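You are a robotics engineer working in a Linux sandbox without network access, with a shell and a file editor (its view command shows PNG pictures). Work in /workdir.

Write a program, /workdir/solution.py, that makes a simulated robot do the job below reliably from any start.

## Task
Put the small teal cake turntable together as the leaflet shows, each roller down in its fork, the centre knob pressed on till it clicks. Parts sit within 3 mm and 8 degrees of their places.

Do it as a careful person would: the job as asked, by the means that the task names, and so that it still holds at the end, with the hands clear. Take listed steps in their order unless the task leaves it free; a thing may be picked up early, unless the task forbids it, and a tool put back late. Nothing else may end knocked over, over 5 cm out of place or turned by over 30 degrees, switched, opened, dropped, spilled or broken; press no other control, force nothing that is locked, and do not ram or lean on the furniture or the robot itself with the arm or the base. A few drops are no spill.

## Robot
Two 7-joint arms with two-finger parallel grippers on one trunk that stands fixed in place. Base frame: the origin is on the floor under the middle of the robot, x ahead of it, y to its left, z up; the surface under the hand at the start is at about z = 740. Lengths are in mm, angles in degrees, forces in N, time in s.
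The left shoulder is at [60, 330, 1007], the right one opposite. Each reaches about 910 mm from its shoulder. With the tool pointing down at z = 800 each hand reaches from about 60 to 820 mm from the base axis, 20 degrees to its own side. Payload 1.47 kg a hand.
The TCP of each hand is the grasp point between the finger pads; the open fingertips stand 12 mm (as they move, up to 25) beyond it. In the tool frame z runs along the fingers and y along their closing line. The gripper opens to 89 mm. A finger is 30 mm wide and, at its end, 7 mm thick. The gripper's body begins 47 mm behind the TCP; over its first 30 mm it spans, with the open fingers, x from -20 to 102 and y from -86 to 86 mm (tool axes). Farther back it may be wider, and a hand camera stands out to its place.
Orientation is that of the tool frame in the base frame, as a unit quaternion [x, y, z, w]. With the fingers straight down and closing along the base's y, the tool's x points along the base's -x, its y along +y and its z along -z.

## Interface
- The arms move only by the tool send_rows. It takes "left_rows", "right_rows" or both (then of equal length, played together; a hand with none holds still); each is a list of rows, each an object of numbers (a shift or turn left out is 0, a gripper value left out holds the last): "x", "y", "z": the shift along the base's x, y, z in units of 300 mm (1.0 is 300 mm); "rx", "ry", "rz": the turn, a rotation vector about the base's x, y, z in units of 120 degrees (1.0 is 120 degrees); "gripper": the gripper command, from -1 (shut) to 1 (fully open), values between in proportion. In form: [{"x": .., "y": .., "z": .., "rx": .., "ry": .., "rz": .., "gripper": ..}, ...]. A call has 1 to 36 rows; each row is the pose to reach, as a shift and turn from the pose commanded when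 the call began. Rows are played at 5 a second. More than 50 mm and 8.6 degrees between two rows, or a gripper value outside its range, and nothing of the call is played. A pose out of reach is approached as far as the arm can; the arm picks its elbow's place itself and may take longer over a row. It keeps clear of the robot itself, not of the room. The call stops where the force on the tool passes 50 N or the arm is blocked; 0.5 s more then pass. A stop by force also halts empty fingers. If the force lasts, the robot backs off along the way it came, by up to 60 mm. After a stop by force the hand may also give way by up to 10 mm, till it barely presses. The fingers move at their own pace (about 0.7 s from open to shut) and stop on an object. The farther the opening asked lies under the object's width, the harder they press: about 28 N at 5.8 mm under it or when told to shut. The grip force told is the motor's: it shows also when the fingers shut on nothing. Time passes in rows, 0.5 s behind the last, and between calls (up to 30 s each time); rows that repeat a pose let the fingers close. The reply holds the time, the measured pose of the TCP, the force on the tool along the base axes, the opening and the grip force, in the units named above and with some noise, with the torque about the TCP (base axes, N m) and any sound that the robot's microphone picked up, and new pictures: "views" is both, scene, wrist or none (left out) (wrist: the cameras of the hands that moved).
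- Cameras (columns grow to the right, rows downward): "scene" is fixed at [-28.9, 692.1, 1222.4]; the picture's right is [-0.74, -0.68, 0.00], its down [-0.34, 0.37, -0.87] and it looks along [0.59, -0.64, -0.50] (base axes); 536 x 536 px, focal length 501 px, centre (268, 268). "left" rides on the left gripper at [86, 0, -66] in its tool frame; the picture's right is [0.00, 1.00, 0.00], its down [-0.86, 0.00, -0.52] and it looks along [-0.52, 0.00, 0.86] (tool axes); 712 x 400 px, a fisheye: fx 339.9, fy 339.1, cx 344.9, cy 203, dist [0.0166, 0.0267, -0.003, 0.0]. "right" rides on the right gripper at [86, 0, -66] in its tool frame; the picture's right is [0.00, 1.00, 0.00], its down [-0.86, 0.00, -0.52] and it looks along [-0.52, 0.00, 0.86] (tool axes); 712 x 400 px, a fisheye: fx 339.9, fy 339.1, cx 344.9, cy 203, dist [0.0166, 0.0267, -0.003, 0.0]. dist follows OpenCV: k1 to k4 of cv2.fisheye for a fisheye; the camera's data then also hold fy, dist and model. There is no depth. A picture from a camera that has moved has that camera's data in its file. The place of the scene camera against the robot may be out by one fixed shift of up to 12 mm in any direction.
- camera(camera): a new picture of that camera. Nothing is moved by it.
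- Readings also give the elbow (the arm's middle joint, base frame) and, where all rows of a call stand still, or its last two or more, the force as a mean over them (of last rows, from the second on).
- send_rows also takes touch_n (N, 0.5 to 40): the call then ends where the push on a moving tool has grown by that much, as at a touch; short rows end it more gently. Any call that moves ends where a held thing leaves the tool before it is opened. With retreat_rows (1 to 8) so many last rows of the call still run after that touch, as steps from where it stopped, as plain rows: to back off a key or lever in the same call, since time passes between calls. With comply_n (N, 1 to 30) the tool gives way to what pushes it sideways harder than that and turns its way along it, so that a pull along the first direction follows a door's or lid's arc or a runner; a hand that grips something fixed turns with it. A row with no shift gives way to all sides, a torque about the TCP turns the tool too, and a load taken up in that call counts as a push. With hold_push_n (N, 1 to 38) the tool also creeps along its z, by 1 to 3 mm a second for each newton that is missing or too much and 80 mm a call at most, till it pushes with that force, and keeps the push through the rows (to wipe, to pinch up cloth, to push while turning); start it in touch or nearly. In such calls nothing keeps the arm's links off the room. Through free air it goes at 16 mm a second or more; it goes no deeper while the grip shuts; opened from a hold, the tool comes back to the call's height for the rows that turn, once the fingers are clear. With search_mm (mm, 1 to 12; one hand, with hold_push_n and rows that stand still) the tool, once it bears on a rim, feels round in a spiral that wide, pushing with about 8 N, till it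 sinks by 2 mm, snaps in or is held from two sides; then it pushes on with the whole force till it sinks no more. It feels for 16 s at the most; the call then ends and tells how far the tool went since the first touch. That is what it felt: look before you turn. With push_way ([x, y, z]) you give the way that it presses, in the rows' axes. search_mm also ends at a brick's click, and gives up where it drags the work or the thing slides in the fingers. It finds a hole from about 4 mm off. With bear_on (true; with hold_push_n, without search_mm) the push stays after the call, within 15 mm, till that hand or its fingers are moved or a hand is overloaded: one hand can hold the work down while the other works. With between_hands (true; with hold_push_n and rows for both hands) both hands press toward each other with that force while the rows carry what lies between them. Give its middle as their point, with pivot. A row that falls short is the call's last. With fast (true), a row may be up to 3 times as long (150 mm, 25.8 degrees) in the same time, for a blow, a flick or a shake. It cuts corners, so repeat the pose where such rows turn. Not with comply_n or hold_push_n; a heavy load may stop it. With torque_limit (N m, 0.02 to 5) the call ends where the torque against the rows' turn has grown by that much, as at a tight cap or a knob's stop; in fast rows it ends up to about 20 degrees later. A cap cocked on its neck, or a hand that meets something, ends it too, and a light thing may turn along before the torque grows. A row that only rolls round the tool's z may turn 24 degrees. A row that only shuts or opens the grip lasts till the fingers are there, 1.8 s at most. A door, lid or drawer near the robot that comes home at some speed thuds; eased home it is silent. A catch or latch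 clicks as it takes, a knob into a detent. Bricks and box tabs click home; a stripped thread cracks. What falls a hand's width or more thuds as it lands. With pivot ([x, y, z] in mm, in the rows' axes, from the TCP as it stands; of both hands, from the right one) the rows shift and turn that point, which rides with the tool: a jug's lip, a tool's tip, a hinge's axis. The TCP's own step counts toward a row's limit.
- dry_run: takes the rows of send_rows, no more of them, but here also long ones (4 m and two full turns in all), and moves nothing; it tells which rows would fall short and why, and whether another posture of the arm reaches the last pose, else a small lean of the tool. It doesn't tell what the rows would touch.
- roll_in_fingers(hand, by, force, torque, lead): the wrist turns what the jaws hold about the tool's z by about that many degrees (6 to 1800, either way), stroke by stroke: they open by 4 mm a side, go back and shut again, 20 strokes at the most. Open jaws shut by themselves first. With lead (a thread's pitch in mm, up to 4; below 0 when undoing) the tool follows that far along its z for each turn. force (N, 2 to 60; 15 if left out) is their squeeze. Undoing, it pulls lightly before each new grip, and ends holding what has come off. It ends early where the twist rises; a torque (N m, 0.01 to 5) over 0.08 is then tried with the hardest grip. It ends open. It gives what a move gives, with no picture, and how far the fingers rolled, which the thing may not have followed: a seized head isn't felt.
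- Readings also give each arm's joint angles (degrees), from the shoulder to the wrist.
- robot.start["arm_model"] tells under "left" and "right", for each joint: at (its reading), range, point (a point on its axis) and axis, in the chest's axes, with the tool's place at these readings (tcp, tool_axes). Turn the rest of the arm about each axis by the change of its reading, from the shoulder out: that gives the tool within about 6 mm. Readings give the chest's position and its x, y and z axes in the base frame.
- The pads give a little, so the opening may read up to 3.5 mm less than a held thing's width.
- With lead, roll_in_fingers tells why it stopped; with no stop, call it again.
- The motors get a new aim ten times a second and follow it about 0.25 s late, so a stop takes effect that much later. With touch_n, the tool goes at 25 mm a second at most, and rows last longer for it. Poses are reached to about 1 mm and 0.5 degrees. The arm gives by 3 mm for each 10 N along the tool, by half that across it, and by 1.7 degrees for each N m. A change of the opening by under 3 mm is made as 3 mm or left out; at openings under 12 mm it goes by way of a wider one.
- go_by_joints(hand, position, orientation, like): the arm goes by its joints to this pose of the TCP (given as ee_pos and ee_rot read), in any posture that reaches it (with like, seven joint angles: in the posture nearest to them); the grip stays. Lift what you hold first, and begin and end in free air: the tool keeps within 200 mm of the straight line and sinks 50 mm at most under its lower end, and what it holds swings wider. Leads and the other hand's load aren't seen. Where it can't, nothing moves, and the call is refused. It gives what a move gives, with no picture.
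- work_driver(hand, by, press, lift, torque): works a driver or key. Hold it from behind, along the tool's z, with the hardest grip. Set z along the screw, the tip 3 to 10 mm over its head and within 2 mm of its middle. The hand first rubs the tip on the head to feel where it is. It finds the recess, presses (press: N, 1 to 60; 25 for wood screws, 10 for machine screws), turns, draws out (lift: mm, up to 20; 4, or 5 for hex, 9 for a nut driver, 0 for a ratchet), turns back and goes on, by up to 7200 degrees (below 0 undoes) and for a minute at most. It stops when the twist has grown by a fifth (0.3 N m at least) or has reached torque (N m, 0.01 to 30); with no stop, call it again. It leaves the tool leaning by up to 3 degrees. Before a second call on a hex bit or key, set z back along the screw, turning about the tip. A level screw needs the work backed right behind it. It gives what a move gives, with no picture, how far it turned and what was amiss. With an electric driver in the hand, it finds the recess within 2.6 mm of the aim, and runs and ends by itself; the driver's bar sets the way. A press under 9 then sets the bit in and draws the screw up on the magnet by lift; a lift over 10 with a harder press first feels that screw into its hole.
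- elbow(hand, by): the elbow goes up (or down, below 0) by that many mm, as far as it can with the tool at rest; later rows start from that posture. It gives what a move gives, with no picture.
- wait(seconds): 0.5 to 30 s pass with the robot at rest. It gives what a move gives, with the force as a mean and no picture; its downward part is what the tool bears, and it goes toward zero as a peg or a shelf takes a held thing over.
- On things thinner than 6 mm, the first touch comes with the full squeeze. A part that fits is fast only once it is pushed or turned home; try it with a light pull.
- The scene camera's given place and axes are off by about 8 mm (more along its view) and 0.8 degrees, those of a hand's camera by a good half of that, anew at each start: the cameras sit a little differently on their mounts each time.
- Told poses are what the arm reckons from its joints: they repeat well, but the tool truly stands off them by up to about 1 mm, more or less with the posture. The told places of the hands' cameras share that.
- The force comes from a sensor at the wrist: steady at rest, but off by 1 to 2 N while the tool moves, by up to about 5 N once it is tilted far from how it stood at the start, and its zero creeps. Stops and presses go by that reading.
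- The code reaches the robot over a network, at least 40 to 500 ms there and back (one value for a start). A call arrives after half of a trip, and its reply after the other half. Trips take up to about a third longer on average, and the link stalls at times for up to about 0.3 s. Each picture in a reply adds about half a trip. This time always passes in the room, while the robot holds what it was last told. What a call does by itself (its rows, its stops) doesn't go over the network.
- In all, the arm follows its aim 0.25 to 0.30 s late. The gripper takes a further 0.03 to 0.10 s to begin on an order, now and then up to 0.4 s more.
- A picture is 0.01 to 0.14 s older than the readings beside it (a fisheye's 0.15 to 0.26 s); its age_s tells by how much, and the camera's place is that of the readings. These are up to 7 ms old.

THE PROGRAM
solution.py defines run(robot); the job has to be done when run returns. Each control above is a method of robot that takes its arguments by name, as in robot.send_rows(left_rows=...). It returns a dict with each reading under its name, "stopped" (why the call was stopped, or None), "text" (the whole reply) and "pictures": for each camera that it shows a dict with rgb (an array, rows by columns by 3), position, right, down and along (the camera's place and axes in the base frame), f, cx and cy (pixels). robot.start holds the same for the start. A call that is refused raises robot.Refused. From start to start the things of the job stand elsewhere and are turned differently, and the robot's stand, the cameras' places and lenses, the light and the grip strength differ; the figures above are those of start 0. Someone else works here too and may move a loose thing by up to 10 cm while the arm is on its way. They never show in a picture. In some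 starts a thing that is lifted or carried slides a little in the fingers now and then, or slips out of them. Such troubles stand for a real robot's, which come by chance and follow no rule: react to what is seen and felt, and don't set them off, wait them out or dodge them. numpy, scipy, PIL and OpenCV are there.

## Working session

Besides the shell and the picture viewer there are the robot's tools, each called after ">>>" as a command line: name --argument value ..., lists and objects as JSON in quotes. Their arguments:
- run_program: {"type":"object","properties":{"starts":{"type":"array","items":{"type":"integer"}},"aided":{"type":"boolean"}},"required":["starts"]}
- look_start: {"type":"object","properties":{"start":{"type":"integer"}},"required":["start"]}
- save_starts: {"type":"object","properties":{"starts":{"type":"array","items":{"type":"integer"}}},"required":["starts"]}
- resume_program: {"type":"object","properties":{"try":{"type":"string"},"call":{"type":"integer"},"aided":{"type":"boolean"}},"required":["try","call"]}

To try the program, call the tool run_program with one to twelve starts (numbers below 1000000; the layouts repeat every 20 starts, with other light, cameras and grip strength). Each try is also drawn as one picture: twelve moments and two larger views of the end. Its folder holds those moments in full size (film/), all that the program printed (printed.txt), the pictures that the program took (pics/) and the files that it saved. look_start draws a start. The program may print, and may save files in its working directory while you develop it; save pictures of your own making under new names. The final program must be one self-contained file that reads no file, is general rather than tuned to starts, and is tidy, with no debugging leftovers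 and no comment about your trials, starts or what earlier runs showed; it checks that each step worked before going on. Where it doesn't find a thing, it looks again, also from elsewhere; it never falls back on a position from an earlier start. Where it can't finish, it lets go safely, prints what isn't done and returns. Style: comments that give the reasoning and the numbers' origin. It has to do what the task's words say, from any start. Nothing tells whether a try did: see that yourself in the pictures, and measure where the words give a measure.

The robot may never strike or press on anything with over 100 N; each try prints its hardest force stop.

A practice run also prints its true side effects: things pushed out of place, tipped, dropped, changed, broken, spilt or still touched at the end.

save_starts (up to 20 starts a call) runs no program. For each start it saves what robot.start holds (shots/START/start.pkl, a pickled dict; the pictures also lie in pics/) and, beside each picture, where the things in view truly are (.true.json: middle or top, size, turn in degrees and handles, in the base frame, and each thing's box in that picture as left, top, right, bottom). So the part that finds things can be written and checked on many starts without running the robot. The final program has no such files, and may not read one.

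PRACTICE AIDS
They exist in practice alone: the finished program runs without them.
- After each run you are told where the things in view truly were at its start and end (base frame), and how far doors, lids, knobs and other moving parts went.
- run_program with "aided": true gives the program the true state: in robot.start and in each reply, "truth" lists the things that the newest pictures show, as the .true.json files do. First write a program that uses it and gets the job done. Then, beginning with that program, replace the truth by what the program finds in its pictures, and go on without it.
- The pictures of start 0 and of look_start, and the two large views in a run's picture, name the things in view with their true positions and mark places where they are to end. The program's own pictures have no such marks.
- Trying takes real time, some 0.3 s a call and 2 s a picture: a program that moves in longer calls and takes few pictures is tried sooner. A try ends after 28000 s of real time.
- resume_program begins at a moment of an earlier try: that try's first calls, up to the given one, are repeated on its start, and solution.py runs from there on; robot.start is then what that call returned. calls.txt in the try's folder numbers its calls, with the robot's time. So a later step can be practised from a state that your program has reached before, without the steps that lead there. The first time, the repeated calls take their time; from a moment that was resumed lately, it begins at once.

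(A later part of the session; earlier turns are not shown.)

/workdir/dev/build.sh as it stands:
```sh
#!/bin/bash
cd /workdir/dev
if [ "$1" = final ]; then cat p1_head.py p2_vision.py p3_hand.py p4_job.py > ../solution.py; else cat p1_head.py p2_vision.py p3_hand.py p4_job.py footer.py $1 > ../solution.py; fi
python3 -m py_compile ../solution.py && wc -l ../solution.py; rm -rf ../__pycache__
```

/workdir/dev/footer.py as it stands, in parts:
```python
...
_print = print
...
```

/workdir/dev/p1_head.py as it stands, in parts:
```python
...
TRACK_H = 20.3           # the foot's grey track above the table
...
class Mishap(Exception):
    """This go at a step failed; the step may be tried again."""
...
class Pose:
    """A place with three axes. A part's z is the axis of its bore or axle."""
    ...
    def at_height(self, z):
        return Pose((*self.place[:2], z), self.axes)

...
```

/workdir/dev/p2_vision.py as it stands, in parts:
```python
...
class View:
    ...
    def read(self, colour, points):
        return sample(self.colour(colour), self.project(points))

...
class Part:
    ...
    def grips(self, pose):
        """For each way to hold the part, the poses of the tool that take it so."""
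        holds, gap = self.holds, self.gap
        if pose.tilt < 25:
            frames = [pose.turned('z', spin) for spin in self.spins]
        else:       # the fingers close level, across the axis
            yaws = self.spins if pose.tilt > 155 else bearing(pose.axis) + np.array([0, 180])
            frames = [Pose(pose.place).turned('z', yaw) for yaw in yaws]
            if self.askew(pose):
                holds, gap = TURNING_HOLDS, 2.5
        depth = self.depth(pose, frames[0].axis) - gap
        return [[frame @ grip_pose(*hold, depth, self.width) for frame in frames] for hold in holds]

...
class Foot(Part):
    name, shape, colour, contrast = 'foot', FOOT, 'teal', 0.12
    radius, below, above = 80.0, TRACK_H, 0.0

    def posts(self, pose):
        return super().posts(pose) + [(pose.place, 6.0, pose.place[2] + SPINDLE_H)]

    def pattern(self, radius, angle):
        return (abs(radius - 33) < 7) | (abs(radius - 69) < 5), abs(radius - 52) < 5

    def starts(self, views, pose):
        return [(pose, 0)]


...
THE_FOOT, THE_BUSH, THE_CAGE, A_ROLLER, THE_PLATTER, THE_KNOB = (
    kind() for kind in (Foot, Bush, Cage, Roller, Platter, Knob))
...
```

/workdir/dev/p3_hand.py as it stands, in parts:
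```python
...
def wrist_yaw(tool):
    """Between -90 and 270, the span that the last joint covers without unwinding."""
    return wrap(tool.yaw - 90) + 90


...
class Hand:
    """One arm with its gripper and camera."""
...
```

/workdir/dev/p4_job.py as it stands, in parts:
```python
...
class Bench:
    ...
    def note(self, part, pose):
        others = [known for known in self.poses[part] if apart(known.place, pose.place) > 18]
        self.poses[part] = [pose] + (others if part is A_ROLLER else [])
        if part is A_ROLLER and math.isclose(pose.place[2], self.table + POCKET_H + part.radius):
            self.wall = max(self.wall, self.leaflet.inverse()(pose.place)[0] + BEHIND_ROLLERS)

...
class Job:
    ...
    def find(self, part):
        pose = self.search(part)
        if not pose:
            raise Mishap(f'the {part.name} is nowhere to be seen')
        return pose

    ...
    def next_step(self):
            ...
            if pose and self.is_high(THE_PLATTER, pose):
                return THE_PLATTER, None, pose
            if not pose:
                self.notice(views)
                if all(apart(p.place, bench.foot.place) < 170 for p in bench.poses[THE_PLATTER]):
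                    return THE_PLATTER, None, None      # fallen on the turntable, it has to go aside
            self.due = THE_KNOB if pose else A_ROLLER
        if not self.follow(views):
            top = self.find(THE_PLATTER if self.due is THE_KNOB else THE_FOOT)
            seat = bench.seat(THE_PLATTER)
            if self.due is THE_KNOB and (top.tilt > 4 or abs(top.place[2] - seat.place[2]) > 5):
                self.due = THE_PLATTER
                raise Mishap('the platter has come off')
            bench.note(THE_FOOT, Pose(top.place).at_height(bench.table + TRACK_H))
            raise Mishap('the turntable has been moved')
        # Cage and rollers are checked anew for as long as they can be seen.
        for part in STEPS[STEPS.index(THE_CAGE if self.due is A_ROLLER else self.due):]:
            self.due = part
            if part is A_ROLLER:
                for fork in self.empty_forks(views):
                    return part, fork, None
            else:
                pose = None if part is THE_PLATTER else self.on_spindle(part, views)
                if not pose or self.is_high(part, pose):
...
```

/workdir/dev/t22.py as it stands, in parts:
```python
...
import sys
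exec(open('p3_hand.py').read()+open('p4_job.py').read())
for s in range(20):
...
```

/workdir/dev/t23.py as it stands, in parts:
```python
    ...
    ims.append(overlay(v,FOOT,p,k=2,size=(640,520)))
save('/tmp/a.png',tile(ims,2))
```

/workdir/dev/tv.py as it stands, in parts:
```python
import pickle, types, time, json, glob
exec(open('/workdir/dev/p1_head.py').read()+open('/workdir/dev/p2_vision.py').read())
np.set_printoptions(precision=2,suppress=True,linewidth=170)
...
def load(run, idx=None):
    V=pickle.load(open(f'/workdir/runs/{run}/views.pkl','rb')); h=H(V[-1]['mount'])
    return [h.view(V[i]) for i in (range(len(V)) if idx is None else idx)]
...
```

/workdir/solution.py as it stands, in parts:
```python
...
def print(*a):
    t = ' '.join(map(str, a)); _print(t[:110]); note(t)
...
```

```bash
cd /workdir/dev; python3 - <<'E'
def sub(f, a, b):
    s=open(f).read(); assert s.count(a)==1, (s.count(a), a); open(f,'w').write(s.replace(a,b))
sub('p4_job.py',"""            top = self.find(THE_PLATTER if self.due is THE_KNOB else THE_FOOT)
            seat = bench.seat(THE_PLATTER)
            if self.due is THE_KNOB and (top.tilt > 4 or abs(top.place[2] - seat.place[2]) > 5):
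                self.due = THE_PLATTER
                raise Mishap('the platter has come off')
            bench.note(THE_FOOT, Pose(top.place).at_height(bench.table + TRACK_H))
            raise Mishap('the turntable has been moved')
""","""            top = THE_FOOT
            if self.due is THE_KNOB:
                top = self.due = THE_PLATTER            # the next round tells if it is still on
            pose = self.find(top)
            if pose.tilt < 4 and abs(pose.place[2] - bench.seat(top).place[2]) < 5:
                bench.note(THE_FOOT, Pose(pose.place).at_height(bench.table + TRACK_H))
            raise Mishap(f'the {top.name} has been moved')
""")
sub('p2_vision.py',"    radius, below, above = 80.0, TRACK_H, 0.0\n","    radius, below, above, seat = 80.0, TRACK_H, 0.0, 0.0\n")
sub('p2_vision.py',"        if pose.tilt < 25:\n","        if pose.tilt < 30:\n")
E
cd ..; for f in runs/029*/log.txt runs/030*/log.txt; do echo -n "${f:5:11} "; for p in bush platter knob; do echo -n "| $p "; grep "on_spindle $p" $f | awk '$NF>0.15{printf "%s ", $NF}'; done; echo -n "| cage min "; grep "on_spindle cage" $f | awk '$NF>0.2{print $NF}' | sort | head -1; done; grep -h "on_spindle knob" runs/029*/log.txt runs/030*/log.txt | awk '$NF>0.15' | cut -c18- | paste - - 
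```

```text
029_start40 | bush 0.66 | platter 0.93 | knob 0.98 0.98 | cage min 0.64
029_start41 | bush 0.63 | platter 0.9 | knob 0.83 0.83 | cage min 0.64
029_start42 | bush 0.64 | platter 0.9 | knob 0.96 0.98 | cage min 0.65
029_start45 | bush 0.65 | platter 0.9 | knob 1.0 1.0 | cage min 0.65
029_start47 | bush 0.65 | platter 0.9 | knob 0.96 0.98 | cage min 0.65
029_start51 | bush 0.63 | platter 0.89 | knob 1.0 1.0 | cage min 0.65
030_start48 | bush 0.63 | platter 0.88 | knob 1.0 1.0 | cage min 0.64
030_start50 | bush 0.65 | platter 0.92 | knob 0.98 0.98 | cage min 0.61
030_start52 | bush 0.62 | platter 0.89 | knob 0.96 0.98 | cage min 0.61
030_start53 | bush 0.69 | platter 0.92 | knob 1.0 0.98 | cage min 0.65
030_start54 | bush 0.65 | platter 0.88 | knob 0.79 0.8 | cage min 0.64
030_start55 | bush 0.63 | platter 0.89 | knob 0.98 1.0 | cage min 0.63
030_start58 | bush 0.69 | platter 0.89 | knob 0.81 0.85 | cage min 0.65
030_start59 | bush 0.58 | platter 0.88 | knob 1.0 1.0 | cage min 0.62
nob [0.5 0.1 1.9] 0.0 0.98	nob [0.1 0.1 1.3] 0.0 0.98
nob [-0.1  0.6  1.9] 0.0 0.83	nob [0.3 0.3 0.9] 0.0 0.83
nob [0.1 0.4 1.4] 0.0 0.96	nob [-0.   0.7  0.3] 0.0 0.98
nob [0.1 0.6 1.4] 0.0 1.0	nob [0.4 0.3 0.6] 0.0 1.0
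nob [-0.1  0.   1.4] 0.0 0.96	nob [ 0.  -0.4  0.5] 0.0 0.98
nob [0.1 0.2 1.4] 0.0 1.0	nob [0.4 0.  0.3] 0.0 1.0
nob [0.4 0.1 1.4] 0.0 1.0	nob [0.4 0.1 0.7] 0.0 1.0
nob [-0.1  1.   1.4] 0.0 0.98	nob [-0.1  0.6  0.8] 0.0 0.98
nob [0.3 0.6 1.2] 0.0 0.96	nob [0.4 0.4 0.6] 0.0 0.98
nob [ 0.1 -0.2  1.1] 0.0 1.0	nob [0.  0.1 0.1] 0.0 0.98
nob [0.2 0.  2.2] 0.0 0.79	nob [0.6 0.1 0.8] 0.0 0.8
nob [0.4 0.2 1.3] 0.0 0.98	nob [0.3 0.4 0.2] 0.0 1.0
nob [-0.   0.6  1.5] 0.0 0.81	nob [-0.1  0.7  0.3] 0.0 0.85
nob [0.1 0.4 1.7] 0.0 1.0	nob [0.5 0.2 0.2] 0.0 1.0
```

```bash
cd /workdir; dev/build.sh final; cp solution.py dev/final_v1.py; python3 -m pyflakes solution.py 2>&1 | head; awk 'length>105' solution.py | wc -l; grep -n "print(\|open(\|pickle\|truth" solution.py; grep -niE "start [0-9]|run [0-9]|trial|earlier run|layout" solution.py; python3 - <<'E'
import ast,re
src=open('/workdir/solution.py').read(); t=ast.parse(src)
names=[n.name for n in ast.walk(t) if isinstance(n,(ast.FunctionDef,ast.ClassDef))]+[x.id for n in t.body if isinstance(n,ast.Assign) for tg in n.targets for x in ast.walk(tg) if isinstance(x,ast.Name)]
print('unused:',[n for n in set(names) if len(re.findall(r'\b'+n+r'\b',src))<2 and not n.startswith('__')])
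E
```

```text
1451 ../solution.py
python3.13: No module named pyflakes
0
1059:                print(f'Looking again: {mishap}')
1252:            print('The platter has to come off again to get at the knob.')
1426:                print(f'Trying again: {mishap}')
1439:                print(f'Withdrawing again: {mishap}')
1447:        print('The turntable is together.')
1449:        print('Not fitted:', ', '.join(part.name for part in job.left_to_fit()) + f' ({reason}).')
unused: ['run']
```

>>> run_program --starts '[103,104,106,109,116,117,120,122,130,138]'

```text
start 103: the program ran to its end; ended at 2219 s after 1318 calls; force stops 0; side effects: tt knob on the floor; picture: runs/031_start103/film.png
truly, at the start (base frame, mm): turntable foot middle [470.0, 165.0, 771.0], turned -86.0 degrees; bronze bush middle [338.0, 193.0, 749.0], turned 83.0 degrees; roller cage middle [445.0, -39.0, 749.0], turned 164.0 degrees; turntable roller middle [603.0, 469.0, 759.0], turned -87.0 degrees; turntable roller middle [606.0, 415.0, 759.0], turned -87.0 degrees; turntable roller middle [610.0, 361.0, 759.0], turned -87.0 degrees; turntable roller middle [663.0, 445.0, 759.0], turned -87.0 degrees; turntable roller middle [666.0, 391.0, 759.0], turned -87.0 degrees; small platter middle [465.0, 468.0, 749.0], turned -86.0 degrees; centre knob middle [362.0, 337.0, 747.0], turned -147.0 degrees; turntable leaflet middle [668.0, 112.0, 883.0], turned -90.0 degrees; cocoa tin middle [332.0, 680.0, 804.0], turned -90.0 degrees; silicone seal middle [495.0, -229.0, 784.0], turned -90.0 degrees; choc spread jar middle [572.0, 730.0, 796.0], turned -90.0 degrees; roller holder middle [635.0, 417.0, 746.0], turned -87.0 degrees; birthday candle middle [396.0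, 828.0, 788.0], turned -90.0 degrees
truly, at the end (base frame, mm): turntable foot middle [470.0, 165.0, 771.0], turned -86.0 degrees; roller cage middle [470.0, 164.0, 769.0], turned -165.0 degrees; turntable roller middle [469.0, 112.0, 771.0], turned 177.0 degrees; turntable roller middle [443.0, 207.0, 771.0], turned -146.0 degrees; turntable roller middle [504.0, 205.0, 771.0], turned -39.0 degrees; turntable roller middle [519.0, 146.0, 771.0], turned -111.0 degrees; turntable roller middle [421.0, 151.0, 771.0], turned 105.0 degrees; small platter middle [447.0, 415.0, 749.0], turned -180.0 degrees; roller holder middle [635.0, 417.0, 746.0], turned -87.0 degrees; finger grip middle [365.0, -430.0, 753.0], turned -90.0 degrees; cocoa tin middle [332.0, 680.0, 804.0], turned -90.0 degrees; nozzle ring middle [385.0, -310.0, 751.0], turned -90.0 degrees; syringe stand middle [490.0, -430.0, 772.0], turned -90.0 degrees; star nozzle middle [495.0, -299.0, 774.0], turned -90.0 degrees; silicone seal middle [495.0, -229.0, 784.0], turned -90.0 degrees; nozzle holder middle [495.0, -265.0, 762.0], turned -90.0 degrees
Trying again: the cage is no longer there
Trying again: stopped in row 10 (left hand): the held thing left the tool; the commanded pose is now the measured one
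The platter has to come off again to get at the knob.
Trying again: the knob is nowhere to be seen
Trying again: the knob is nowhere to be seen
Trying again: the knob is nowhere to be seen
Trying again: the knob is nowhere to be seen
Trying again: the knob is nowhere to be seen
Trying again: the knob is nowhere to be seen
Trying again: the knob is nowhere to be seen
Trying again: the knob is nowhere to be seen
Trying again: the knob is nowhere to be seen
Trying again: the knob is nowhere to be seen
Trying again: the knob is nowhere to be seen
Trying again: the knob is nowhere to be seen
Not fitted: platter, knob (it has been tried often enough).

start 104: the program ran to its end; ended at 485 s after 304 calls; force stops 0; side effects: none; picture: runs/031_start104/film.png
truly, at the start (base frame, mm): turntable foot middle [491.0, 112.0, 771.0], turned -86.0 degrees; bronze bush middle [608.0, 5.0, 749.0], turned 25.0 degrees; roller cage middle [481.0, -134.0, 749.0], turned -26.0 degrees; turntable roller middle [664.0, 396.0, 759.0], turned -95.0 degrees; turntable roller middle [660.0, 342.0, 759.0], turned -95.0 degrees; turntable roller middle [655.0, 288.0, 759.0], turned -95.0 degrees; turntable roller middle [720.0, 364.0, 759.0], turned -95.0 degrees; turntable roller middle [715.0, 310.0, 759.0], turned -95.0 degrees; small platter middle [512.0, 344.0, 749.0], turned -92.0 degrees; centre knob middle [374.0, 13.0, 747.0], turned -161.0 degrees; turntable leaflet middle [719.0, 25.0, 883.0], turned -90.0 degrees; cocoa tin middle [382.0, 580.0, 804.0], turned -90.0 degrees; roller holder middle [689.0, 340.0, 746.0], turned -95.0 degrees; choc spread jar middle [622.0, 630.0, 796.0], turned -90.0 degrees
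truly, at the end (base frame, mm): turntable foot middle [491.0, 112.0, 771.0], turned -86.0 degrees; roller cage middle [493.0, 111.0, 769.0], turned -12.0 degrees; turntable roller middle [456.0, 151.0, 771.0], turned -138.0 degrees; small platter middle [491.0, 112.0, 782.0], turned 140.0 degrees; centre knob middle [491.0, 112.0, 800.0], turned -141.0 degrees; cocoa tin middle [382.0, 580.0, 804.0], turned -90.0 degrees; nozzle ring middle [435.0, -410.0, 751.0], turned -90.0 degrees; finger grip middle [415.0, -530.0, 753.0], turned -90.0 degrees; choc spread jar middle [622.0, 630.0, 796.0], turned -90.0 degrees; roller holder middle [688.0, 340.0, 746.0], turned -95.0 degrees; star nozzle middle [545.0, -399.0, 774.0], turned -90.0 degrees; silicone seal middle [545.0, -329.0, 784.0], turned -90.0 degrees; nozzle holder middle [545.0, -365.0, 762.0], turned -90.0 degrees; syringe stand middle [540.0, -530.0, 772.0], turned -90.0 degrees
The turntable is together.

start 106: the program ran to its end; ended at 4320 s after 2309 calls; force stops 0; side effects: tt roller4 on the floor; picture: runs/031_start106/film.png
truly, at the start (base frame, mm): turntable foot middle [469.0, 117.0, 771.0], turned -84.0 degrees; bronze bush middle [489.0, 2.0, 749.0], turned 95.0 degrees; roller cage middle [440.0, -104.0, 749.0], turned -97.0 degrees; turntable roller middle [610.0, 454.0, 759.0], turned -105.0 degrees; turntable roller middle [596.0, 402.0, 759.0], turned -105.0 degrees; turntable roller middle [582.0, 350.0, 759.0], turned -105.0 degrees; turntable roller middle [659.0, 413.0, 759.0], turned -105.0 degrees; turntable roller middle [645.0, 361.0, 759.0], turned -105.0 degrees; small platter middle [418.0, 364.0, 749.0], turned -89.0 degrees; centre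 knob middle [340.0, 145.0, 747.0], turned -155.0 degrees; turntable leaflet middle [658.0, 23.0, 883.0], turned -87.0 degrees; roller holder middle [624.0, 395.0, 746.0], turned -105.0 degrees; cocoa tin middle [332.0, 630.0, 804.0], turned -90.0 degrees; choc spread jar middle [572.0, 680.0, 796.0], turned -90.0 degrees; silicone seal middle [495.0, -279.0, 784.0], turned -90.0 degrees; nozzle holder middle [495.0, -315.0, 762.0], turned -90.0 degrees
truly, at the end (base frame, mm): turntable foot middle [468.0, 118.0, 771.0], turned -84.0 degrees; bronze bush middle [468.0, 118.0, 770.0], turned -156.0 degrees; roller cage middle [469.0, 117.0, 769.0], turned -36.0 degrees; turntable roller middle [415.0, 118.0, 771.0], turned -91.0 degrees; turntable roller middle [194.0, -112.0, 57.0], turned 97.0 degrees; turntable roller middle [510.0, 88.0, 771.0], turned -126.0 degrees; turntable roller middle [451.0, 69.0, 771.0], turned 162.0 degrees; small platter middle [418.0, 364.0, 749.0], turned -89.0 degrees; centre knob middle [340.0, 145.0, 747.0], turned -155.0 degrees; cocoa tin middle [332.0, 630.0, 804.0], turned -90.0 degrees; roller holder middle [624.0, 395.0, 746.0], turned -105.0 degrees; finger grip middle [365.0, -480.0, 753.0], turned -90.0 degrees; nozzle ring middle [385.0, -360.0, 751.0], turned -90.0 degrees; star nozzle middle [495.0, -349.0, 774.0], turned -90.0 degrees; syringe stand middle [490.0, -480.0, 772.0], turned -90.0 degrees; silicone seal middle [495.0, -279.0, 784.0], turned -90.0 degrees
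Trying again: stopped in row 2 (left hand): the held thing left the tool; the commanded pose is now the measured one
Trying again: stopped in row 18 (left hand): the held thing left the tool; the commanded pose is now the measured one
Trying again: the roller is nowhere to be seen
Trying again: the roller does not go in
Trying again: stopped in row 6 (left hand): the held thing left the tool; the commanded pose is now the measured one
Trying again: the roller is nowhere to be seen
Trying again: the roller is nowhere to be seen
Trying again: the roller is nowhere to be seen
Trying again: the roller is nowhere to be seen
Trying again: the roller is nowhere to be seen
Trying again: the roller is nowhere to be seen
Trying again: the roller is nowhere to be seen
Trying again: the roller is nowhere to be seen
Trying again: the roller is nowhere to be seen
Trying again: the roller is nowhere to be seen
Trying again: the roller is nowhere to be seen
Trying again: the fingers did not close on the roller
Trying again: the roller is nowhere to be seen
Trying again: stopped in row 8 (left hand): the held thing left the tool; the commanded pose is now the measured one
Trying again: the fingers met something beside the roller
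Trying again: the roller is no longer there
Trying again: the roller is nowhere to be seen
Trying again: the fingers did not close on the roller
Trying again: the roller is no longer there
Not fitted: roller, platter, knob (it has been tried often enough).

start 109: the program ran to its end; ended at 609 s after 350 calls; force stops 0; side effects: none; picture: runs/031_start109/film.png
truly, at the start (base frame, mm): turntable foot middle [389.0, 43.0, 771.0], turned -180.0 degrees; bronze bush middle [273.0, 1.0, 749.0], turned -29.0 degrees; roller cage middle [377.0, -143.0, 749.0], turned 122.0 degrees; turntable roller middle [552.0, 409.0, 759.0], turned -88.0 degrees; turntable roller middle [553.0, 355.0, 759.0], turned -88.0 degrees; turntable roller middle [555.0, 301.0, 759.0], turned -88.0 degrees; turntable roller middle [610.0, 384.0, 759.0], turned -88.0 degrees; turntable roller middle [612.0, 330.0, 759.0], turned -88.0 degrees; small platter middle [391.0, 289.0, 749.0], turned -95.0 degrees; centre knob middle [503.0, -13.0, 747.0], turned -151.0 degrees; cocoa tin middle [282.0, 580.0, 804.0], turned -90.0 degrees; turntable leaflet middle [612.0, 9.0, 883.0], turned -91.0 degrees; roller holder middle [582.0, 357.0, 746.0], turned -88.0 degrees; choc spread jar middle [522.0, 630.0, 796.0], turned -90.0 degrees; silicone seal middle [445.0, -329.0, 784.0], turned -90.0 degrees; cake pillar middle [398.0, 742.0, 798.0], turned -90.0 degrees
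truly, at the end (base frame, mm): turntable foot middle [389.0, 43.0, 771.0], turned -180.0 degrees; roller cage middle [388.0, 43.0, 769.0], turned 142.0 degrees; small platter middle [389.0, 42.0, 782.0], turned -49.0 degrees; centre knob middle [389.0, 43.0, 800.0], turned -150.0 degrees; cocoa tin middle [282.0, 580.0, 804.0], turned -90.0 degrees; roller holder middle [582.0, 357.0, 746.0], turned -88.0 degrees; choc spread jar middle [522.0, 630.0, 796.0], turned -90.0 degrees; star nozzle middle [445.0, -399.0, 774.0], turned -90.0 degrees; nozzle ring middle [335.0, -410.0, 751.0], turned -90.0 degrees; silicone seal middle [445.0, -329.0, 784.0], turned -90.0 degrees; finger grip middle [315.0, -530.0, 753.0], turned -90.0 degrees; nozzle holder middle [445.0, -365.0, 762.0], turned -90.0 degrees; syringe stand middle [440.0, -530.0, 772.0], turned -90.0 degrees; syringe leaflet middle [619.0, -530.0, 883.0], turned -90.0 degrees; birthday candle middle [346.0, 728.0, 788.0], turned -90.0 degrees; cake pillar middle [398.0, 742.0, 798.0], turned -90.0 degrees
The turntable is together.

start 116: the program ran to its end; ended at 521 s after 322 calls; force stops 0; side effects: none; picture: runs/031_start116/film.png
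truly, at the start (base frame, mm): turntable foot middle [447.0, 112.0, 771.0], turned 89.0 degrees; bronze bush middle [566.0, 169.0, 749.0], turned 144.0 degrees; roller cage middle [512.0, -103.0, 749.0], turned 138.0 degrees; turntable roller middle [647.0, 405.0, 759.0], turned -83.0 degrees; turntable roller middle [653.0, 352.0, 759.0], turned -83.0 degrees; turntable roller middle [660.0, 298.0, 759.0], turned -83.0 degrees; turntable roller middle [708.0, 385.0, 759.0], turned -83.0 degrees; turntable roller middle [714.0, 332.0, 759.0], turned -83.0 degrees; small platter middle [485.0, 328.0, 749.0], turned 72.0 degrees; centre knob middle [378.0, -62.0, 747.0], turned -156.0 degrees; turntable leaflet middle [706.0, 48.0, 883.0], turned -89.0 degrees; cocoa tin middle [382.0, 630.0, 804.0], turned -90.0 degrees; roller holder middle [682.0, 356.0, 746.0], turned -83.0 degrees; choc spread jar middle [622.0, 680.0, 796.0], turned -90.0 degrees; silicone seal middle [545.0, -279.0, 784.0], turned -90.0 degrees; nozzle holder middle [545.0, -315.0, 762.0], turned -90.0 degrees
truly, at the end (base frame, mm): turntable foot middle [447.0, 112.0, 771.0], turned 89.0 degrees; roller cage middle [446.0, 112.0, 769.0], turned 152.0 degrees; small platter middle [446.0, 112.0, 782.0], turned -40.0 degrees; centre knob middle [447.0, 112.0, 800.0], turned -136.0 degrees; cocoa tin middle [382.0, 630.0, 804.0], turned -90.0 degrees; finger grip middle [415.0, -480.0, 753.0], turned -90.0 degrees; nozzle ring middle [435.0, -360.0, 751.0], turned -90.0 degrees; roller holder middle [681.0, 356.0, 746.0], turned -83.0 degrees; star nozzle middle [545.0, -349.0, 774.0], turned -90.0 degrees; syringe stand middle [540.0, -480.0, 772.0], turned -90.0 degrees; silicone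 seal middle [545.0, -279.0, 784.0], turned -90.0 degrees; choc spread jar middle [622.0, 680.0, 796.0], turned -90.0 degrees; nozzle holder middle [545.0, -315.0, 762.0], turned -90.0 degrees; syringe leaflet middle [719.0, -480.0, 883.0], turned -90.0 degrees
The turntable is together.

start 117: the program ran to its end; ended at 3755 s after 2532 calls; force stops 0; side effects: tt roller0 on the floor; picture: runs/031_start117/film.png
truly, at the start (base frame, mm): turntable foot middle [492.0, 97.0, 771.0], turned -85.0 degrees; bronze bush middle [416.0, -143.0, 749.0], turned -99.0 degrees; roller cage middle [542.0, -119.0, 749.0], turned -25.0 degrees; turntable roller middle [667.0, 389.0, 759.0], turned -91.0 degrees; turntable roller middle [666.0, 335.0, 759.0], turned -91.0 degrees; turntable roller middle [665.0, 281.0, 759.0], turned -91.0 degrees; turntable roller middle [725.0, 362.0, 759.0], turned -91.0 degrees; turntable roller middle [724.0, 308.0, 759.0], turned -91.0 degrees; small platter middle [518.0, 326.0, 749.0], turned -90.0 degrees; centre knob middle [373.0, 163.0, 747.0], turned -90.0 degrees; turntable leaflet middle [719.0, 25.0, 883.0], turned -90.0 degrees; cocoa tin middle [382.0, 580.0, 804.0], turned -90.0 degrees; roller holder middle [695.0, 336.0, 746.0], turned -91.0 degrees; silicone seal middle [545.0, -329.0, 784.0], turned -90.0 degrees; choc spread jar middle [622.0, 630.0, 796.0], turned -90.0 degrees; nozzle holder middle [545.0, -365.0, 762.0], turned -90.0 degrees
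truly, at the end (base frame, mm): turntable foot middle [493.0, 95.0, 771.0], turned -85.0 degrees; bronze bush middle [494.0, 95.0, 770.0], turned -85.0 degrees; roller cage middle [495.0, 94.0, 769.0], turned -20.0 degrees; turntable roller middle [465.0, 138.0, 771.0], turned -146.0 degrees; turntable roller middle [527.0, 135.0, 771.0], turned -38.0 degrees; turntable roller middle [492.0, 42.0, 771.0], turned -3.0 degrees; turntable roller middle [443.0, 81.0, 771.0], turned -74.0 degrees; small platter middle [518.0, 326.0, 749.0], turned -90.0 degrees; centre knob middle [373.0, 163.0, 747.0], turned -90.0 degrees; cocoa tin middle [382.0, 580.0, 804.0], turned -90.0 degrees; nozzle ring middle [435.0, -410.0, 751.0], turned -90.0 degrees; finger grip middle [415.0, -530.0, 753.0], turned -90.0 degrees; choc spread jar middle [622.0, 630.0, 796.0], turned -90.0 degrees; star nozzle middle [545.0, -399.0, 774.0], turned -90.0 degrees; roller holder middle [695.0, 336.0, 746.0], turned -91.0 degrees; silicone seal middle [545.0, -329.0, 784.0], turned -90.0 degrees
Trying again: stopped in row 18 (left hand): the held thing left the tool; the commanded pose is now the measured one
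Trying again: the roller is nowhere to be seen
Trying again: the arm fell short
Trying again: the roller is nowhere to be seen
Trying again: the roller is nowhere to be seen
Trying again: the fingers did not close on the roller
Trying again: the roller is nowhere to be seen
Trying again: the roller is nowhere to be seen
Trying again: the fingers did not close on the roller
Trying again: the roller does not go in
Trying again: the roller is nowhere to be seen
Trying again: the roller is nowhere to be seen
Trying again: stopped in row 4 (left hand): the held thing left the tool; the commanded pose is now the measured one
Trying again: the roller is nowhere to be seen
Trying again: the roller is nowhere to be seen
Trying again: the roller is nowhere to be seen
Trying again: the roller is nowhere to be seen
Trying again: the roller is nowhere to be seen
Trying again: the roller is nowhere to be seen
Trying again: the roller is nowhere to be seen
Trying again: the roller is nowhere to be seen
Trying again: the roller is nowhere to be seen
Not fitted: roller, platter, knob (it has been tried often enough).

start 120: the program ran to its end; ended at 2390 s after 1448 calls; force stops 0; side effects: none; picture: runs/031_start120/film.png
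truly, at the start (base frame, mm): turntable foot middle [503.0, 128.0, 771.0], turned -84.0 degrees; bronze bush middle [404.0, 8.0, 749.0], turned -75.0 degrees; roller cage middle [488.0, -100.0, 749.0], turned -1.0 degrees; turntable roller middle [623.0, 407.0, 759.0], turned -90.0 degrees; turntable roller middle [622.0, 353.0, 759.0], turned -90.0 degrees; turntable roller middle [622.0, 299.0, 759.0], turned -90.0 degrees; turntable roller middle [681.0, 380.0, 759.0], turned -90.0 degrees; turntable roller middle [680.0, 326.0, 759.0], turned -90.0 degrees; small platter middle [456.0, 342.0, 749.0], turned 100.0 degrees; centre knob middle [485.0, 5.0, 747.0], turned 159.0 degrees; cocoa tin middle [382.0, 580.0, 804.0], turned -90.0 degrees; roller holder middle [651.0, 354.0, 746.0], turned -90.0 degrees; turntable leaflet middle [719.0, 25.0, 883.0], turned -90.0 degrees; choc spread jar middle [622.0, 630.0, 796.0], turned -90.0 degrees; silicone seal middle [545.0, -329.0, 784.0], turned -90.0 degrees; birthday candle middle [446.0, 728.0, 788.0], turned -90.0 degrees
truly, at the end (base frame, mm): turntable foot middle [433.0, 142.0, 771.0], turned -84.0 degrees; roller cage middle [435.0, 142.0, 769.0], turned 10.0 degrees; small platter middle [433.0, 142.0, 782.0], turned 140.0 degrees; centre knob middle [543.0, 12.0, 748.0], turned 19.0 degrees; cocoa tin middle [382.0, 580.0, 804.0], turned -90.0 degrees; roller holder middle [651.0, 354.0, 746.0], turned -91.0 degrees; nozzle ring middle [435.0, -410.0, 751.0], turned -90.0 degrees; finger grip middle [415.0, -530.0, 753.0], turned -90.0 degrees; choc spread jar middle [622.0, 630.0, 796.0], turned -90.0 degrees; star nozzle middle [545.0, -399.0, 774.0], turned -90.0 degrees; silicone seal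 middle [545.0, -329.0, 784.0], turned -90.0 degrees; birthday candle middle [446.0, 728.0, 788.0], turned -90.0 degrees; nozzle holder middle [545.0, -365.0, 762.0], turned -90.0 degrees; syringe stand middle [540.0, -530.0, 772.0], turned -90.0 degrees
Looking again: the pictures of the foot do not agree
Trying again: stopped in row 5 (left hand): the held thing left the tool; the commanded pose is now the measured one
Trying again: stopped in row 5 (left hand): the held thing left the tool; the commanded pose is now the measured one
The platter has to come off again to get at the knob.
Trying again: stopped in row 10 (left hand): the held thing left the tool; the commanded pose is now the measured one
Trying again: stopped in row 4 (left hand): the held thing left the tool; the commanded pose is now the measured one
Trying again: stopped in row 4 (left hand): the held thing left the tool; the commanded pose is now the measured one
The platter has to come off again to get at the knob.
Trying again: stopped in row 7 (left hand): the held thing left the tool; the commanded pose is now the measured one
Trying again: the platter has slipped out
The platter has to come off again to get at the knob.
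The platter has to come off again to get at the knob.
The platter has to come off again to get at the knob.
The platter has to come off again to get at the knob.
The platter has to come off again to get at the knob.
The platter has to come off again to get at the knob.
The platter has to come off again to get at the knob.
Trying again: stopped in row 13 (left hand): the held thing left the tool; the commanded pose is now the measured one
Trying again: stopped in row 2 (left hand): the held thing left the tool; the commanded pose is now the measured one
The platter has to come off again to get at the knob.
Trying again: stopped in row 5 (left hand): the held thing left the tool; the commanded pose is now the measured one
The platter has to come off again to get at the knob.
The platter has to come off again to get at the knob.
Trying again: stopped in row 13 (left hand): the held thing left the tool; the commanded pose is now the measured one
Trying again: stopped in row 5 (left hand): the held thing left the tool; the commanded pose is now the measured one
The platter has to come off again to get at the knob.
The platter has to come off again to get at the knob.
Not fitted: platter, knob (it has been tried often enough).

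start 122: the program ran to its end; ended at 544 s after 339 calls; force stops 0; side effects: none; picture: runs/031_start122/film.png
truly, at the start (base frame, mm): turntable foot middle [521.0, 56.0, 771.0], turned -92.0 degrees; bronze bush middle [584.0, 182.0, 749.0], turned 178.0 degrees; roller cage middle [514.0, -189.0, 749.0], turned 21.0 degrees; turntable roller middle [656.0, 403.0, 759.0], turned -90.0 degrees; turntable roller middle [656.0, 349.0, 759.0], turned -90.0 degrees; turntable roller middle [656.0, 295.0, 759.0], turned -90.0 degrees; turntable roller middle [714.0, 376.0, 759.0], turned -90.0 degrees; turntable roller middle [714.0, 322.0, 759.0], turned -90.0 degrees; small platter middle [498.0, 362.0, 749.0], turned -162.0 degrees; centre knob middle [405.0, 64.0, 747.0], turned -53.0 degrees; turntable leaflet middle [699.0, -23.0, 883.0], turned -90.0 degrees; silicone seal middle [545.0, -329.0, 784.0], turned -90.0 degrees; nozzle holder middle [545.0, -365.0, 762.0], turned -90.0 degrees; star nozzle middle [545.0, -399.0, 774.0], turned -90.0 degrees; cocoa tin middle [382.0, 580.0, 804.0], turned -90.0 degrees; nozzle ring middle [435.0, -410.0, 751.0], turned -90.0 degrees
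truly, at the end (base frame, mm): turntable foot middle [521.0, 56.0, 771.0], turned -92.0 degrees; roller cage middle [522.0, 57.0, 769.0], turned 49.0 degrees; turntable roller middle [494.0, 101.0, 771.0], turned -149.0 degrees; small platter middle [521.0, 56.0, 782.0], turned 130.0 degrees; centre knob middle [521.0, 56.0, 800.0], turned -45.0 degrees; cocoa tin middle [382.0, 580.0, 804.0], turned -90.0 degrees; nozzle ring middle [435.0, -410.0, 751.0], turned -90.0 degrees; finger grip middle [415.0, -530.0, 753.0], turned -90.0 degrees; roller holder middle [685.0, 350.0, 746.0], turned -90.0 degrees; star nozzle middle [545.0, -399.0, 774.0], turned -90.0 degrees; silicone seal middle [545.0, -329.0, 784.0], turned -90.0 degrees; nozzle holder middle [545.0, -365.0, 762.0], turned -90.0 degrees; syringe stand middle [540.0, -530.0, 772.0], turned -90.0 degrees; syringe leaflet middle [719.0, -530.0, 883.0], turned -90.0 degrees
The turntable is together.

start 130: the program ran to its end; ended at 657 s after 390 calls; force stops 0; side effects: none; picture: runs/031_start130/film.png
truly, at the start (base frame, mm): turntable foot middle [459.0, 53.0, 771.0], turned -4.0 degrees; bronze bush middle [588.0, 38.0, 749.0], turned -40.0 degrees; roller cage middle [482.0, -143.0, 749.0], turned 117.0 degrees; turntable roller middle [658.0, 448.0, 759.0], turned -98.0 degrees; turntable roller middle [651.0, 395.0, 759.0], turned -98.0 degrees; turntable roller middle [644.0, 341.0, 759.0], turned -98.0 degrees; turntable roller middle [712.0, 414.0, 759.0], turned -98.0 degrees; turntable roller middle [705.0, 360.0, 759.0], turned -98.0 degrees; small platter middle [476.0, 381.0, 749.0], turned 68.0 degrees; centre knob middle [475.0, 208.0, 747.0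], turned 111.0 degrees; turntable leaflet middle [719.0, 75.0, 883.0], turned -90.0 degrees; silicone seal middle [545.0, -279.0, 784.0], turned -90.0 degrees; nozzle holder middle [545.0, -315.0, 762.0], turned -90.0 degrees; star nozzle middle [545.0, -349.0, 774.0], turned -90.0 degrees; cocoa tin middle [382.0, 630.0, 804.0], turned -90.0 degrees; nozzle ring middle [435.0, -360.0, 751.0], turned -90.0 degrees
truly, at the end (base frame, mm): turntable foot middle [460.0, 53.0, 771.0], turned -4.0 degrees; roller cage middle [460.0, 54.0, 769.0], turned 81.0 degrees; turntable roller middle [511.0, 61.0, 771.0], turned -81.0 degrees; small platter middle [459.0, 53.0, 782.0], turned 10.0 degrees; centre knob middle [460.0, 53.0, 800.0], turned 99.0 degrees; cocoa tin middle [382.0, 630.0, 804.0], turned -90.0 degrees; finger grip middle [415.0, -480.0, 753.0], turned -90.0 degrees; nozzle ring middle [435.0, -360.0, 751.0], turned -90.0 degrees; roller holder middle [680.0, 391.0, 746.0], turned -98.0 degrees; star nozzle middle [545.0, -349.0, 774.0], turned -90.0 degrees; syringe stand middle [540.0, -480.0, 772.0], turned -90.0 degrees; silicone seal middle [545.0, -279.0, 784.0], turned -90.0 degrees; choc spread jar middle [622.0, 680.0, 796.0], turned -90.0 degrees; nozzle holder middle [545.0, -315.0, 762.0], turned -90.0 degrees; syringe leaflet middle [719.0, -480.0, 883.0], turned -90.0 degrees
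Trying again: stopped in row 7 (left hand): the held thing left the tool; the commanded pose is now the measured one
The turntable is together.

start 138: the program ran to its end; ended at 711 s after 376 calls; force stops 0; side effects: none; picture: runs/031_start138/film.png
truly, at the start (base frame, mm): turntable foot middle [511.0, 159.0, 771.0], turned -91.0 degrees; bronze bush middle [386.0, 262.0, 749.0], turned 130.0 degrees; roller cage middle [484.0, -66.0, 749.0], turned -84.0 degrees; turntable roller middle [661.0, 437.0, 759.0], turned -90.0 degrees; turntable roller middle [661.0, 383.0, 759.0], turned -90.0 degrees; turntable roller middle [660.0, 329.0, 759.0], turned -90.0 degrees; turntable roller middle [719.0, 410.0, 759.0], turned -90.0 degrees; turntable roller middle [718.0, 356.0, 759.0], turned -90.0 degrees; small platter middle [499.0, 415.0, 749.0], turned 164.0 degrees; centre knob middle [543.0, 268.0, 747.0], turned -179.0 degrees; cocoa tin middle [382.0, 630.0, 804.0], turned -90.0 degrees; turntable leaflet middle [706.0, 18.0, 883.0], turned -88.0 degrees; choc spread jar middle [622.0, 680.0, 796.0], turned -90.0 degrees; roller holder middle [690.0, 384.0, 746.0], turned -90.0 degrees; birthday candle middle [446.0, 778.0, 788.0], turned -90.0 degrees; cake pillar middle [498.0, 792.0, 798.0], turned -90.0 degrees
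truly, at the end (base frame, mm): turntable foot middle [511.0, 159.0, 771.0], turned -91.0 degrees; roller cage middle [512.0, 157.0, 769.0], turned -64.0 degrees; small platter middle [512.0, 158.0, 782.0], turned -160.0 degrees; centre knob middle [511.0, 159.0, 800.0], turned 171.0 degrees; cocoa tin middle [382.0, 630.0, 804.0], turned -90.0 degrees; finger grip middle [415.0, -480.0, 753.0], turned -90.0 degrees; nozzle ring middle [435.0, -360.0, 751.0], turned -90.0 degrees; roller holder middle [690.0, 384.0, 746.0], turned -90.0 degrees; star nozzle middle [545.0, -349.0, 774.0], turned -90.0 degrees; syringe stand middle [540.0, -480.0, 772.0], turned -90.0 degrees; silicone seal middle [545.0, -279.0, 784.0], turned -90.0 degrees; nozzle holder middle [545.0, -315.0, 762.0], turned -90.0 degrees; syringe leaflet middle [719.0, -480.0, 883.0], turned -90.0 degrees
Trying again: stopped in row 2 (left hand): the held thing left the tool; the commanded pose is now the measured one
The turntable is together.
```

```bash
cd /workdir
ls runs/031_start103 runs/031_start103/pics | head -20; ls runs/031_start103/pics | wc -l; cat runs/031_start103/pics/$(ls runs/031_start103/pics | grep json | sed -n 10p) | head -c 700; head -5 runs/031_start103/printed.txt
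```

```text
runs/031_start103:
calls.txt
film
film.png
pics
printed.txt
solution.py

runs/031_start103/pics:
000_left.json
000_left.png
000_right.json
000_right.png
000_scene.json
000_scene.png
007_left.json
007_left.png
011_left.json
011_left.png
014_left.json
784
{"position": [469.2, 156.9, 951.0], "right": [-0.939, 0.3441, -0.0026], "down": [0.3434, 0.9374, 0.0586], "along": [0.0226, 0.0541, -0.9982], "f": 339.9, "cx": 344.9, "cy": 203.0, "fy": 339.1, "dist": [0.0166, 0.0267, -0.003, 0.0], "model": "fisheye", "age_s": 0.221}Trying again: the cage is no longer there
Trying again: stopped in row 10 (left hand): the held thing left the tool; the commanded pose is now the measured one
The platter has to come off again to get at the knob.
Trying again: the knob is nowhere to be seen
Trying again: the knob is nowhere to be seen
```

View /workdir/runs/031_start106/film.png

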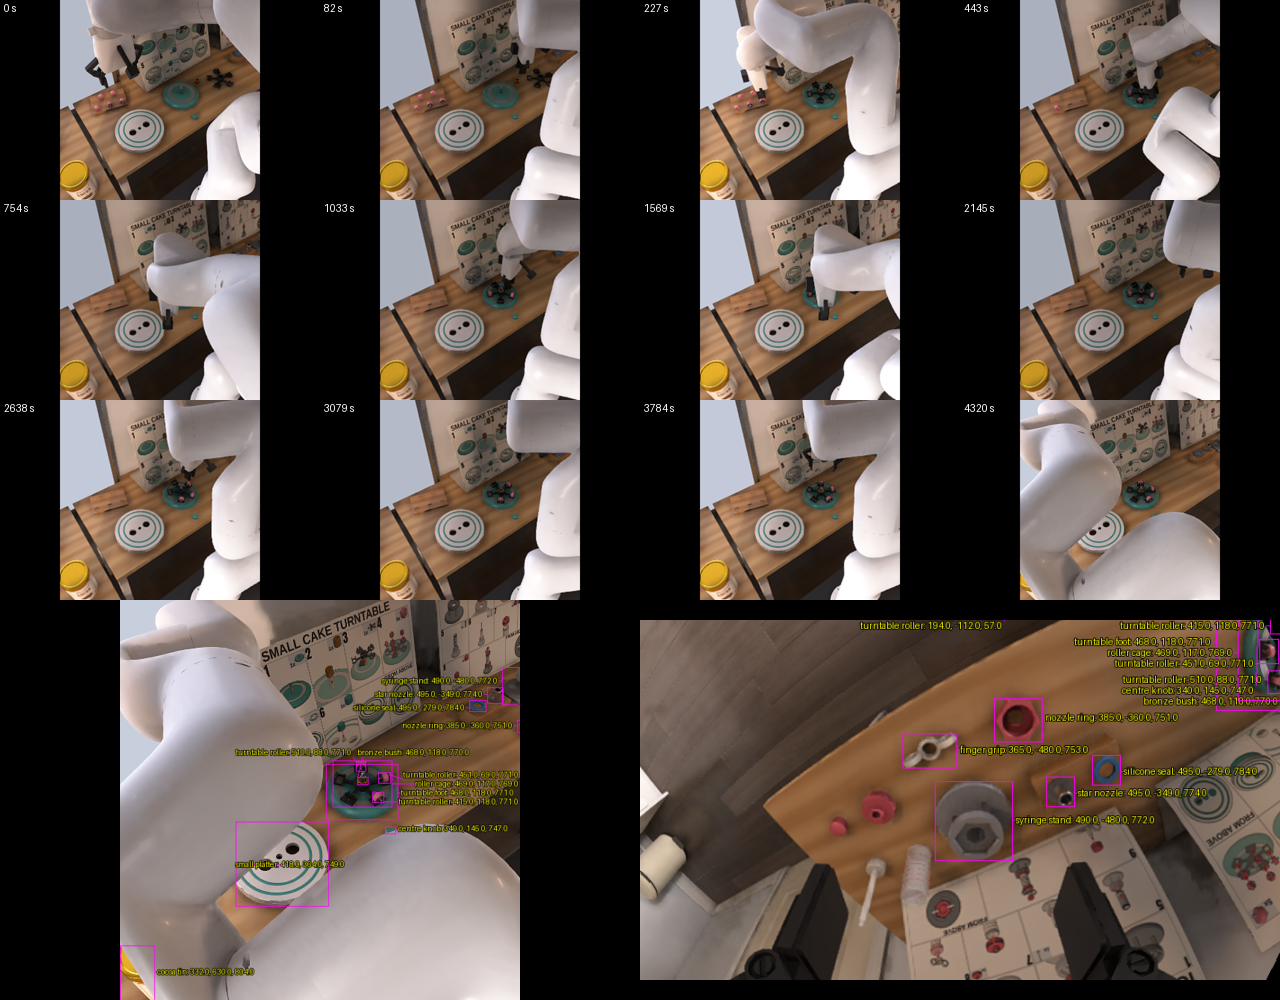

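```bash
cd /workdir; cat > dev/t25.py <<'E'
import sys,glob,json,os
import numpy as np
for run in sys.argv[1:]:
    C=[l.split() for l in open(f'/workdir/runs/{run}/calls.txt')]
    out=[]
    for i in range(1,len(C)-1):
        if C[i][3]=='wait' and C[i+1][3]!='camera':
            prev=[j for j in range(i) if C[j][3]=='camera'][-1]
            p=json.load(open(f'/workdir/runs/{run}/pics/{int(C[prev][0]):03d}_left.json'))
            out.append(f"call {C[i][0]} t {C[i][1]} (last pic {C[prev][0]} cam {np.round(p['position']).astype(int).tolist()}, +{i-prev-1} calls, last took {float(C[i-1][1])-float(C[i-2][1]):.1f})")
    print(run,*out,sep='\n  ')
E
python3 dev/t25.py 031_start103 031_start106 031_start117 031_start120 031_start130 031_start138; grep -h -B1 -A1 "left the tool" runs/02[4-9]*/log.txt runs/030*/log.txt | grep "stopped in row" | grep -v "^##" | sed -E 's/^([0-9.]+) l (n[0-9]+) +(.*)at (\[[^]]*\]) yaw (\S+).*stopped in row ([0-9]+).*/\2 \3 \4 row \6/' | paste - - -
```

```text
n10  [519.8 -32.  814.9] row 6	n12  [514.7  58.7 848.2] row 8	n2  [517.    9.5 808. ] row 2
n14  [486.  -14.2 817.9] row 6	n4  [493.  97. 804.] row 4	n5  [442.2 154.2 803.4] row 5
n10  [474.2  50.9 845.9] row 8	n14  [508.9 215.6 860.7] row 10	n21  [442.6 290.  816.2] row 11Traceback (most recent call last):
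  File "/workdir/dev/t25.py", line 9, in <module>
    p=json.load(open(f'/workdir/runs/{run}/pics/{int(C[prev][0]):03d}_left.json'))
                ~~~~^^^^^^^^^^^^^^^^^^^^^^^^^^^^^^^^^^^^^^^^^^^^^^^^^^^^^^^^^^^^^
FileNotFoundError: [Errno 2] No such file or directory: '/workdir/runs/031_start103/pics/287_left.json'
```

```bash
cd /workdir; ls runs/031_start103/pics | grep json | sed -n '60,75p' | tr '\n' ' '; echo; grep camera runs/031_start103/calls.txt | sed -n '57,72p' | awk '{printf "%s ", $1}'; echo; grep -c camera runs/031_start103/calls.txt; ls runs/031_start103/pics | grep -c left.json
```

```text
1102_left.json 1105_left.json 1108_left.json 1111_left.json 1114_left.json 1117_left.json 1120_left.json 1123_left.json 1126_left.json 1129_left.json 1133_left.json 1136_left.json 1139_left.json 113_left.json 1143_left.json 1147_left.json 
247 250 253 257 265 274 277 280 283 287 298 301 304 307 311 318 
389
390
```

```bash
cd /workdir; cat > dev/t25.py <<'E'
import sys,glob,json,os
import numpy as np
def pics(run): return sorted(glob.glob(f'/workdir/runs/{run}/pics/*_left.json'),key=lambda f:int(os.path.basename(f).split('_')[0]))[1:]
if __name__=='__main__':
  for run in sys.argv[1:]:
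    C=[l.split() for l in open(f'/workdir/runs/{run}/calls.txt')]; P=pics(run)
    out=[]
    for i in range(1,len(C)-1):
        if C[i][3]=='wait' and C[i+1][3]!='camera':
            cams=[j for j in range(i) if C[j][3]=='camera']; prev=cams[-1]
            p=json.load(open(P[len(cams)-1]))
            out.append(f"call {C[i][0]} t {C[i][1]} (last pic #{len(cams)-1} cam {np.round(p['position']).astype(int).tolist()}, +{i-prev-1} calls, last took {float(C[i-1][1])-float(C[i-2][1]):.1f})")
    print(run,*out,sep='\n  ')
E
python3 dev/t25.py 031_start103 031_start106 031_start117 031_start120 031_start130 031_start138; cat > dev/ex26.py <<'E'


def run(robot):
    hand = Hand(robot, 'left')
    _print(hand.pose.place, round(wrist_yaw(hand.pose)), hand.opening, robot.start['text'][-200:])
    for k in range(6):
        for c in ('left', 'scene'):
            cv2.imwrite(f'{c}{k}.png', robot.camera(camera=c)['pictures'][c]['rgb'][:, :, ::-1])
E
```

```text
031_start103
  call 293 t 519.2 (last pic #65 cam [499, 471, 915], +5 calls, last took 2.8)
031_start106
  call 54 t 96.5 (last pic #14 cam [402, -13, 863], +4 calls, last took 1.6)
  call 191 t 356.8 (last pic #43 cam [570, 318, 884], +5 calls, last took 4.1)
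  call 506 t 950.0 (last pic #135 cam [501, 25, 916], +3 calls, last took 1.9)
  call 1967 t 3696.9 (last pic #587 cam [399, 35, 897], +5 calls, last took 2.4)
031_start117
  call 208 t 325.7 (last pic #46 cam [662, 304, 884], +5 calls, last took 4.3)
  call 1513 t 2252.2 (last pic #457 cam [382, 95, 897], +5 calls, last took 1.5)
031_start120
  call 312 t 519.0 (last pic #72 cam [424, 336, 915], +5 calls, last took 1.6)
  call 392 t 652.5 (last pic #89 cam [415, -40, 862], +5 calls, last took 1.7)
  call 433 t 719.0 (last pic #99 cam [444, 112, 948], +5 calls, last took 2.8)
  call 456 t 757.8 (last pic #104 cam [500, 292, 915], +4 calls, last took 1.4)
  call 479 t 794.9 (last pic #109 cam [500, 289, 914], +4 calls, last took 1.6)
  call 566 t 938.4 (last pic #128 cam [492, 347, 915], +5 calls, last took 2.2)
  call 593 t 981.8 (last pic #134 cam [444, 111, 960], +1 calls, last took 2.5)
  call 1017 t 1677.0 (last pic #231 cam [491, 348, 915], +5 calls, last took 3.1)
  call 1039 t 1712.1 (last pic #236 cam [455, 224, 948], +4 calls, last took 1.4)
  call 1149 t 1889.6 (last pic #260 cam [492, 348, 915], +5 calls, last took 1.6)
  call 1270 t 2089.4 (last pic #288 cam [412, 117, 948], +5 calls, last took 3.3)
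  call 1294 t 2130.2 (last pic #293 cam [485, 310, 914], +5 calls, last took 1.7)
031_start130
  call 272 t 464.0 (last pic #58 cam [505, 368, 915], +5 calls, last took 2.0)
031_start138
  call 296 t 564.3 (last pic #64 cam [490, 384, 914], +4 calls, last took 1.5)
```

```bash
cd /workdir/dev; cat > t26.py <<'E'
import sys,cv2,json,numpy as np
from t25 import pics
run=sys.argv[1]; P=pics(run); ims=[]
k=float(sys.argv[3]) if len(sys.argv)>3 else .5
for i in eval(sys.argv[2]):
    im=cv2.resize(cv2.imread(P[i].replace('json','png')),None,fx=k,fy=k,interpolation=cv2.INTER_AREA); im=(255*(im/255)**.75).astype(np.uint8)
    p=json.load(open(P[i])); d=p['down']
    cv2.putText(im,f"#{i} {np.round(p['position']).astype(int).tolist()} yaw {np.degrees(np.arctan2(p['right'][0],-p['right'][1]))+180:.0f}",(3,12),0,.42,(0,255,255),1); ims.append(im)
n=int(1430//ims[0].shape[1]); ims+=[ims[0]*0]*(-len(ims)%n)
cv2.imwrite('/tmp/a.png',np.vstack([np.hstack(ims[i:i+n]) for i in range(0,len(ims),n)]))
E
python3 t26.py 031_start103 "range(63,79)"
```

```text
(no output)
```

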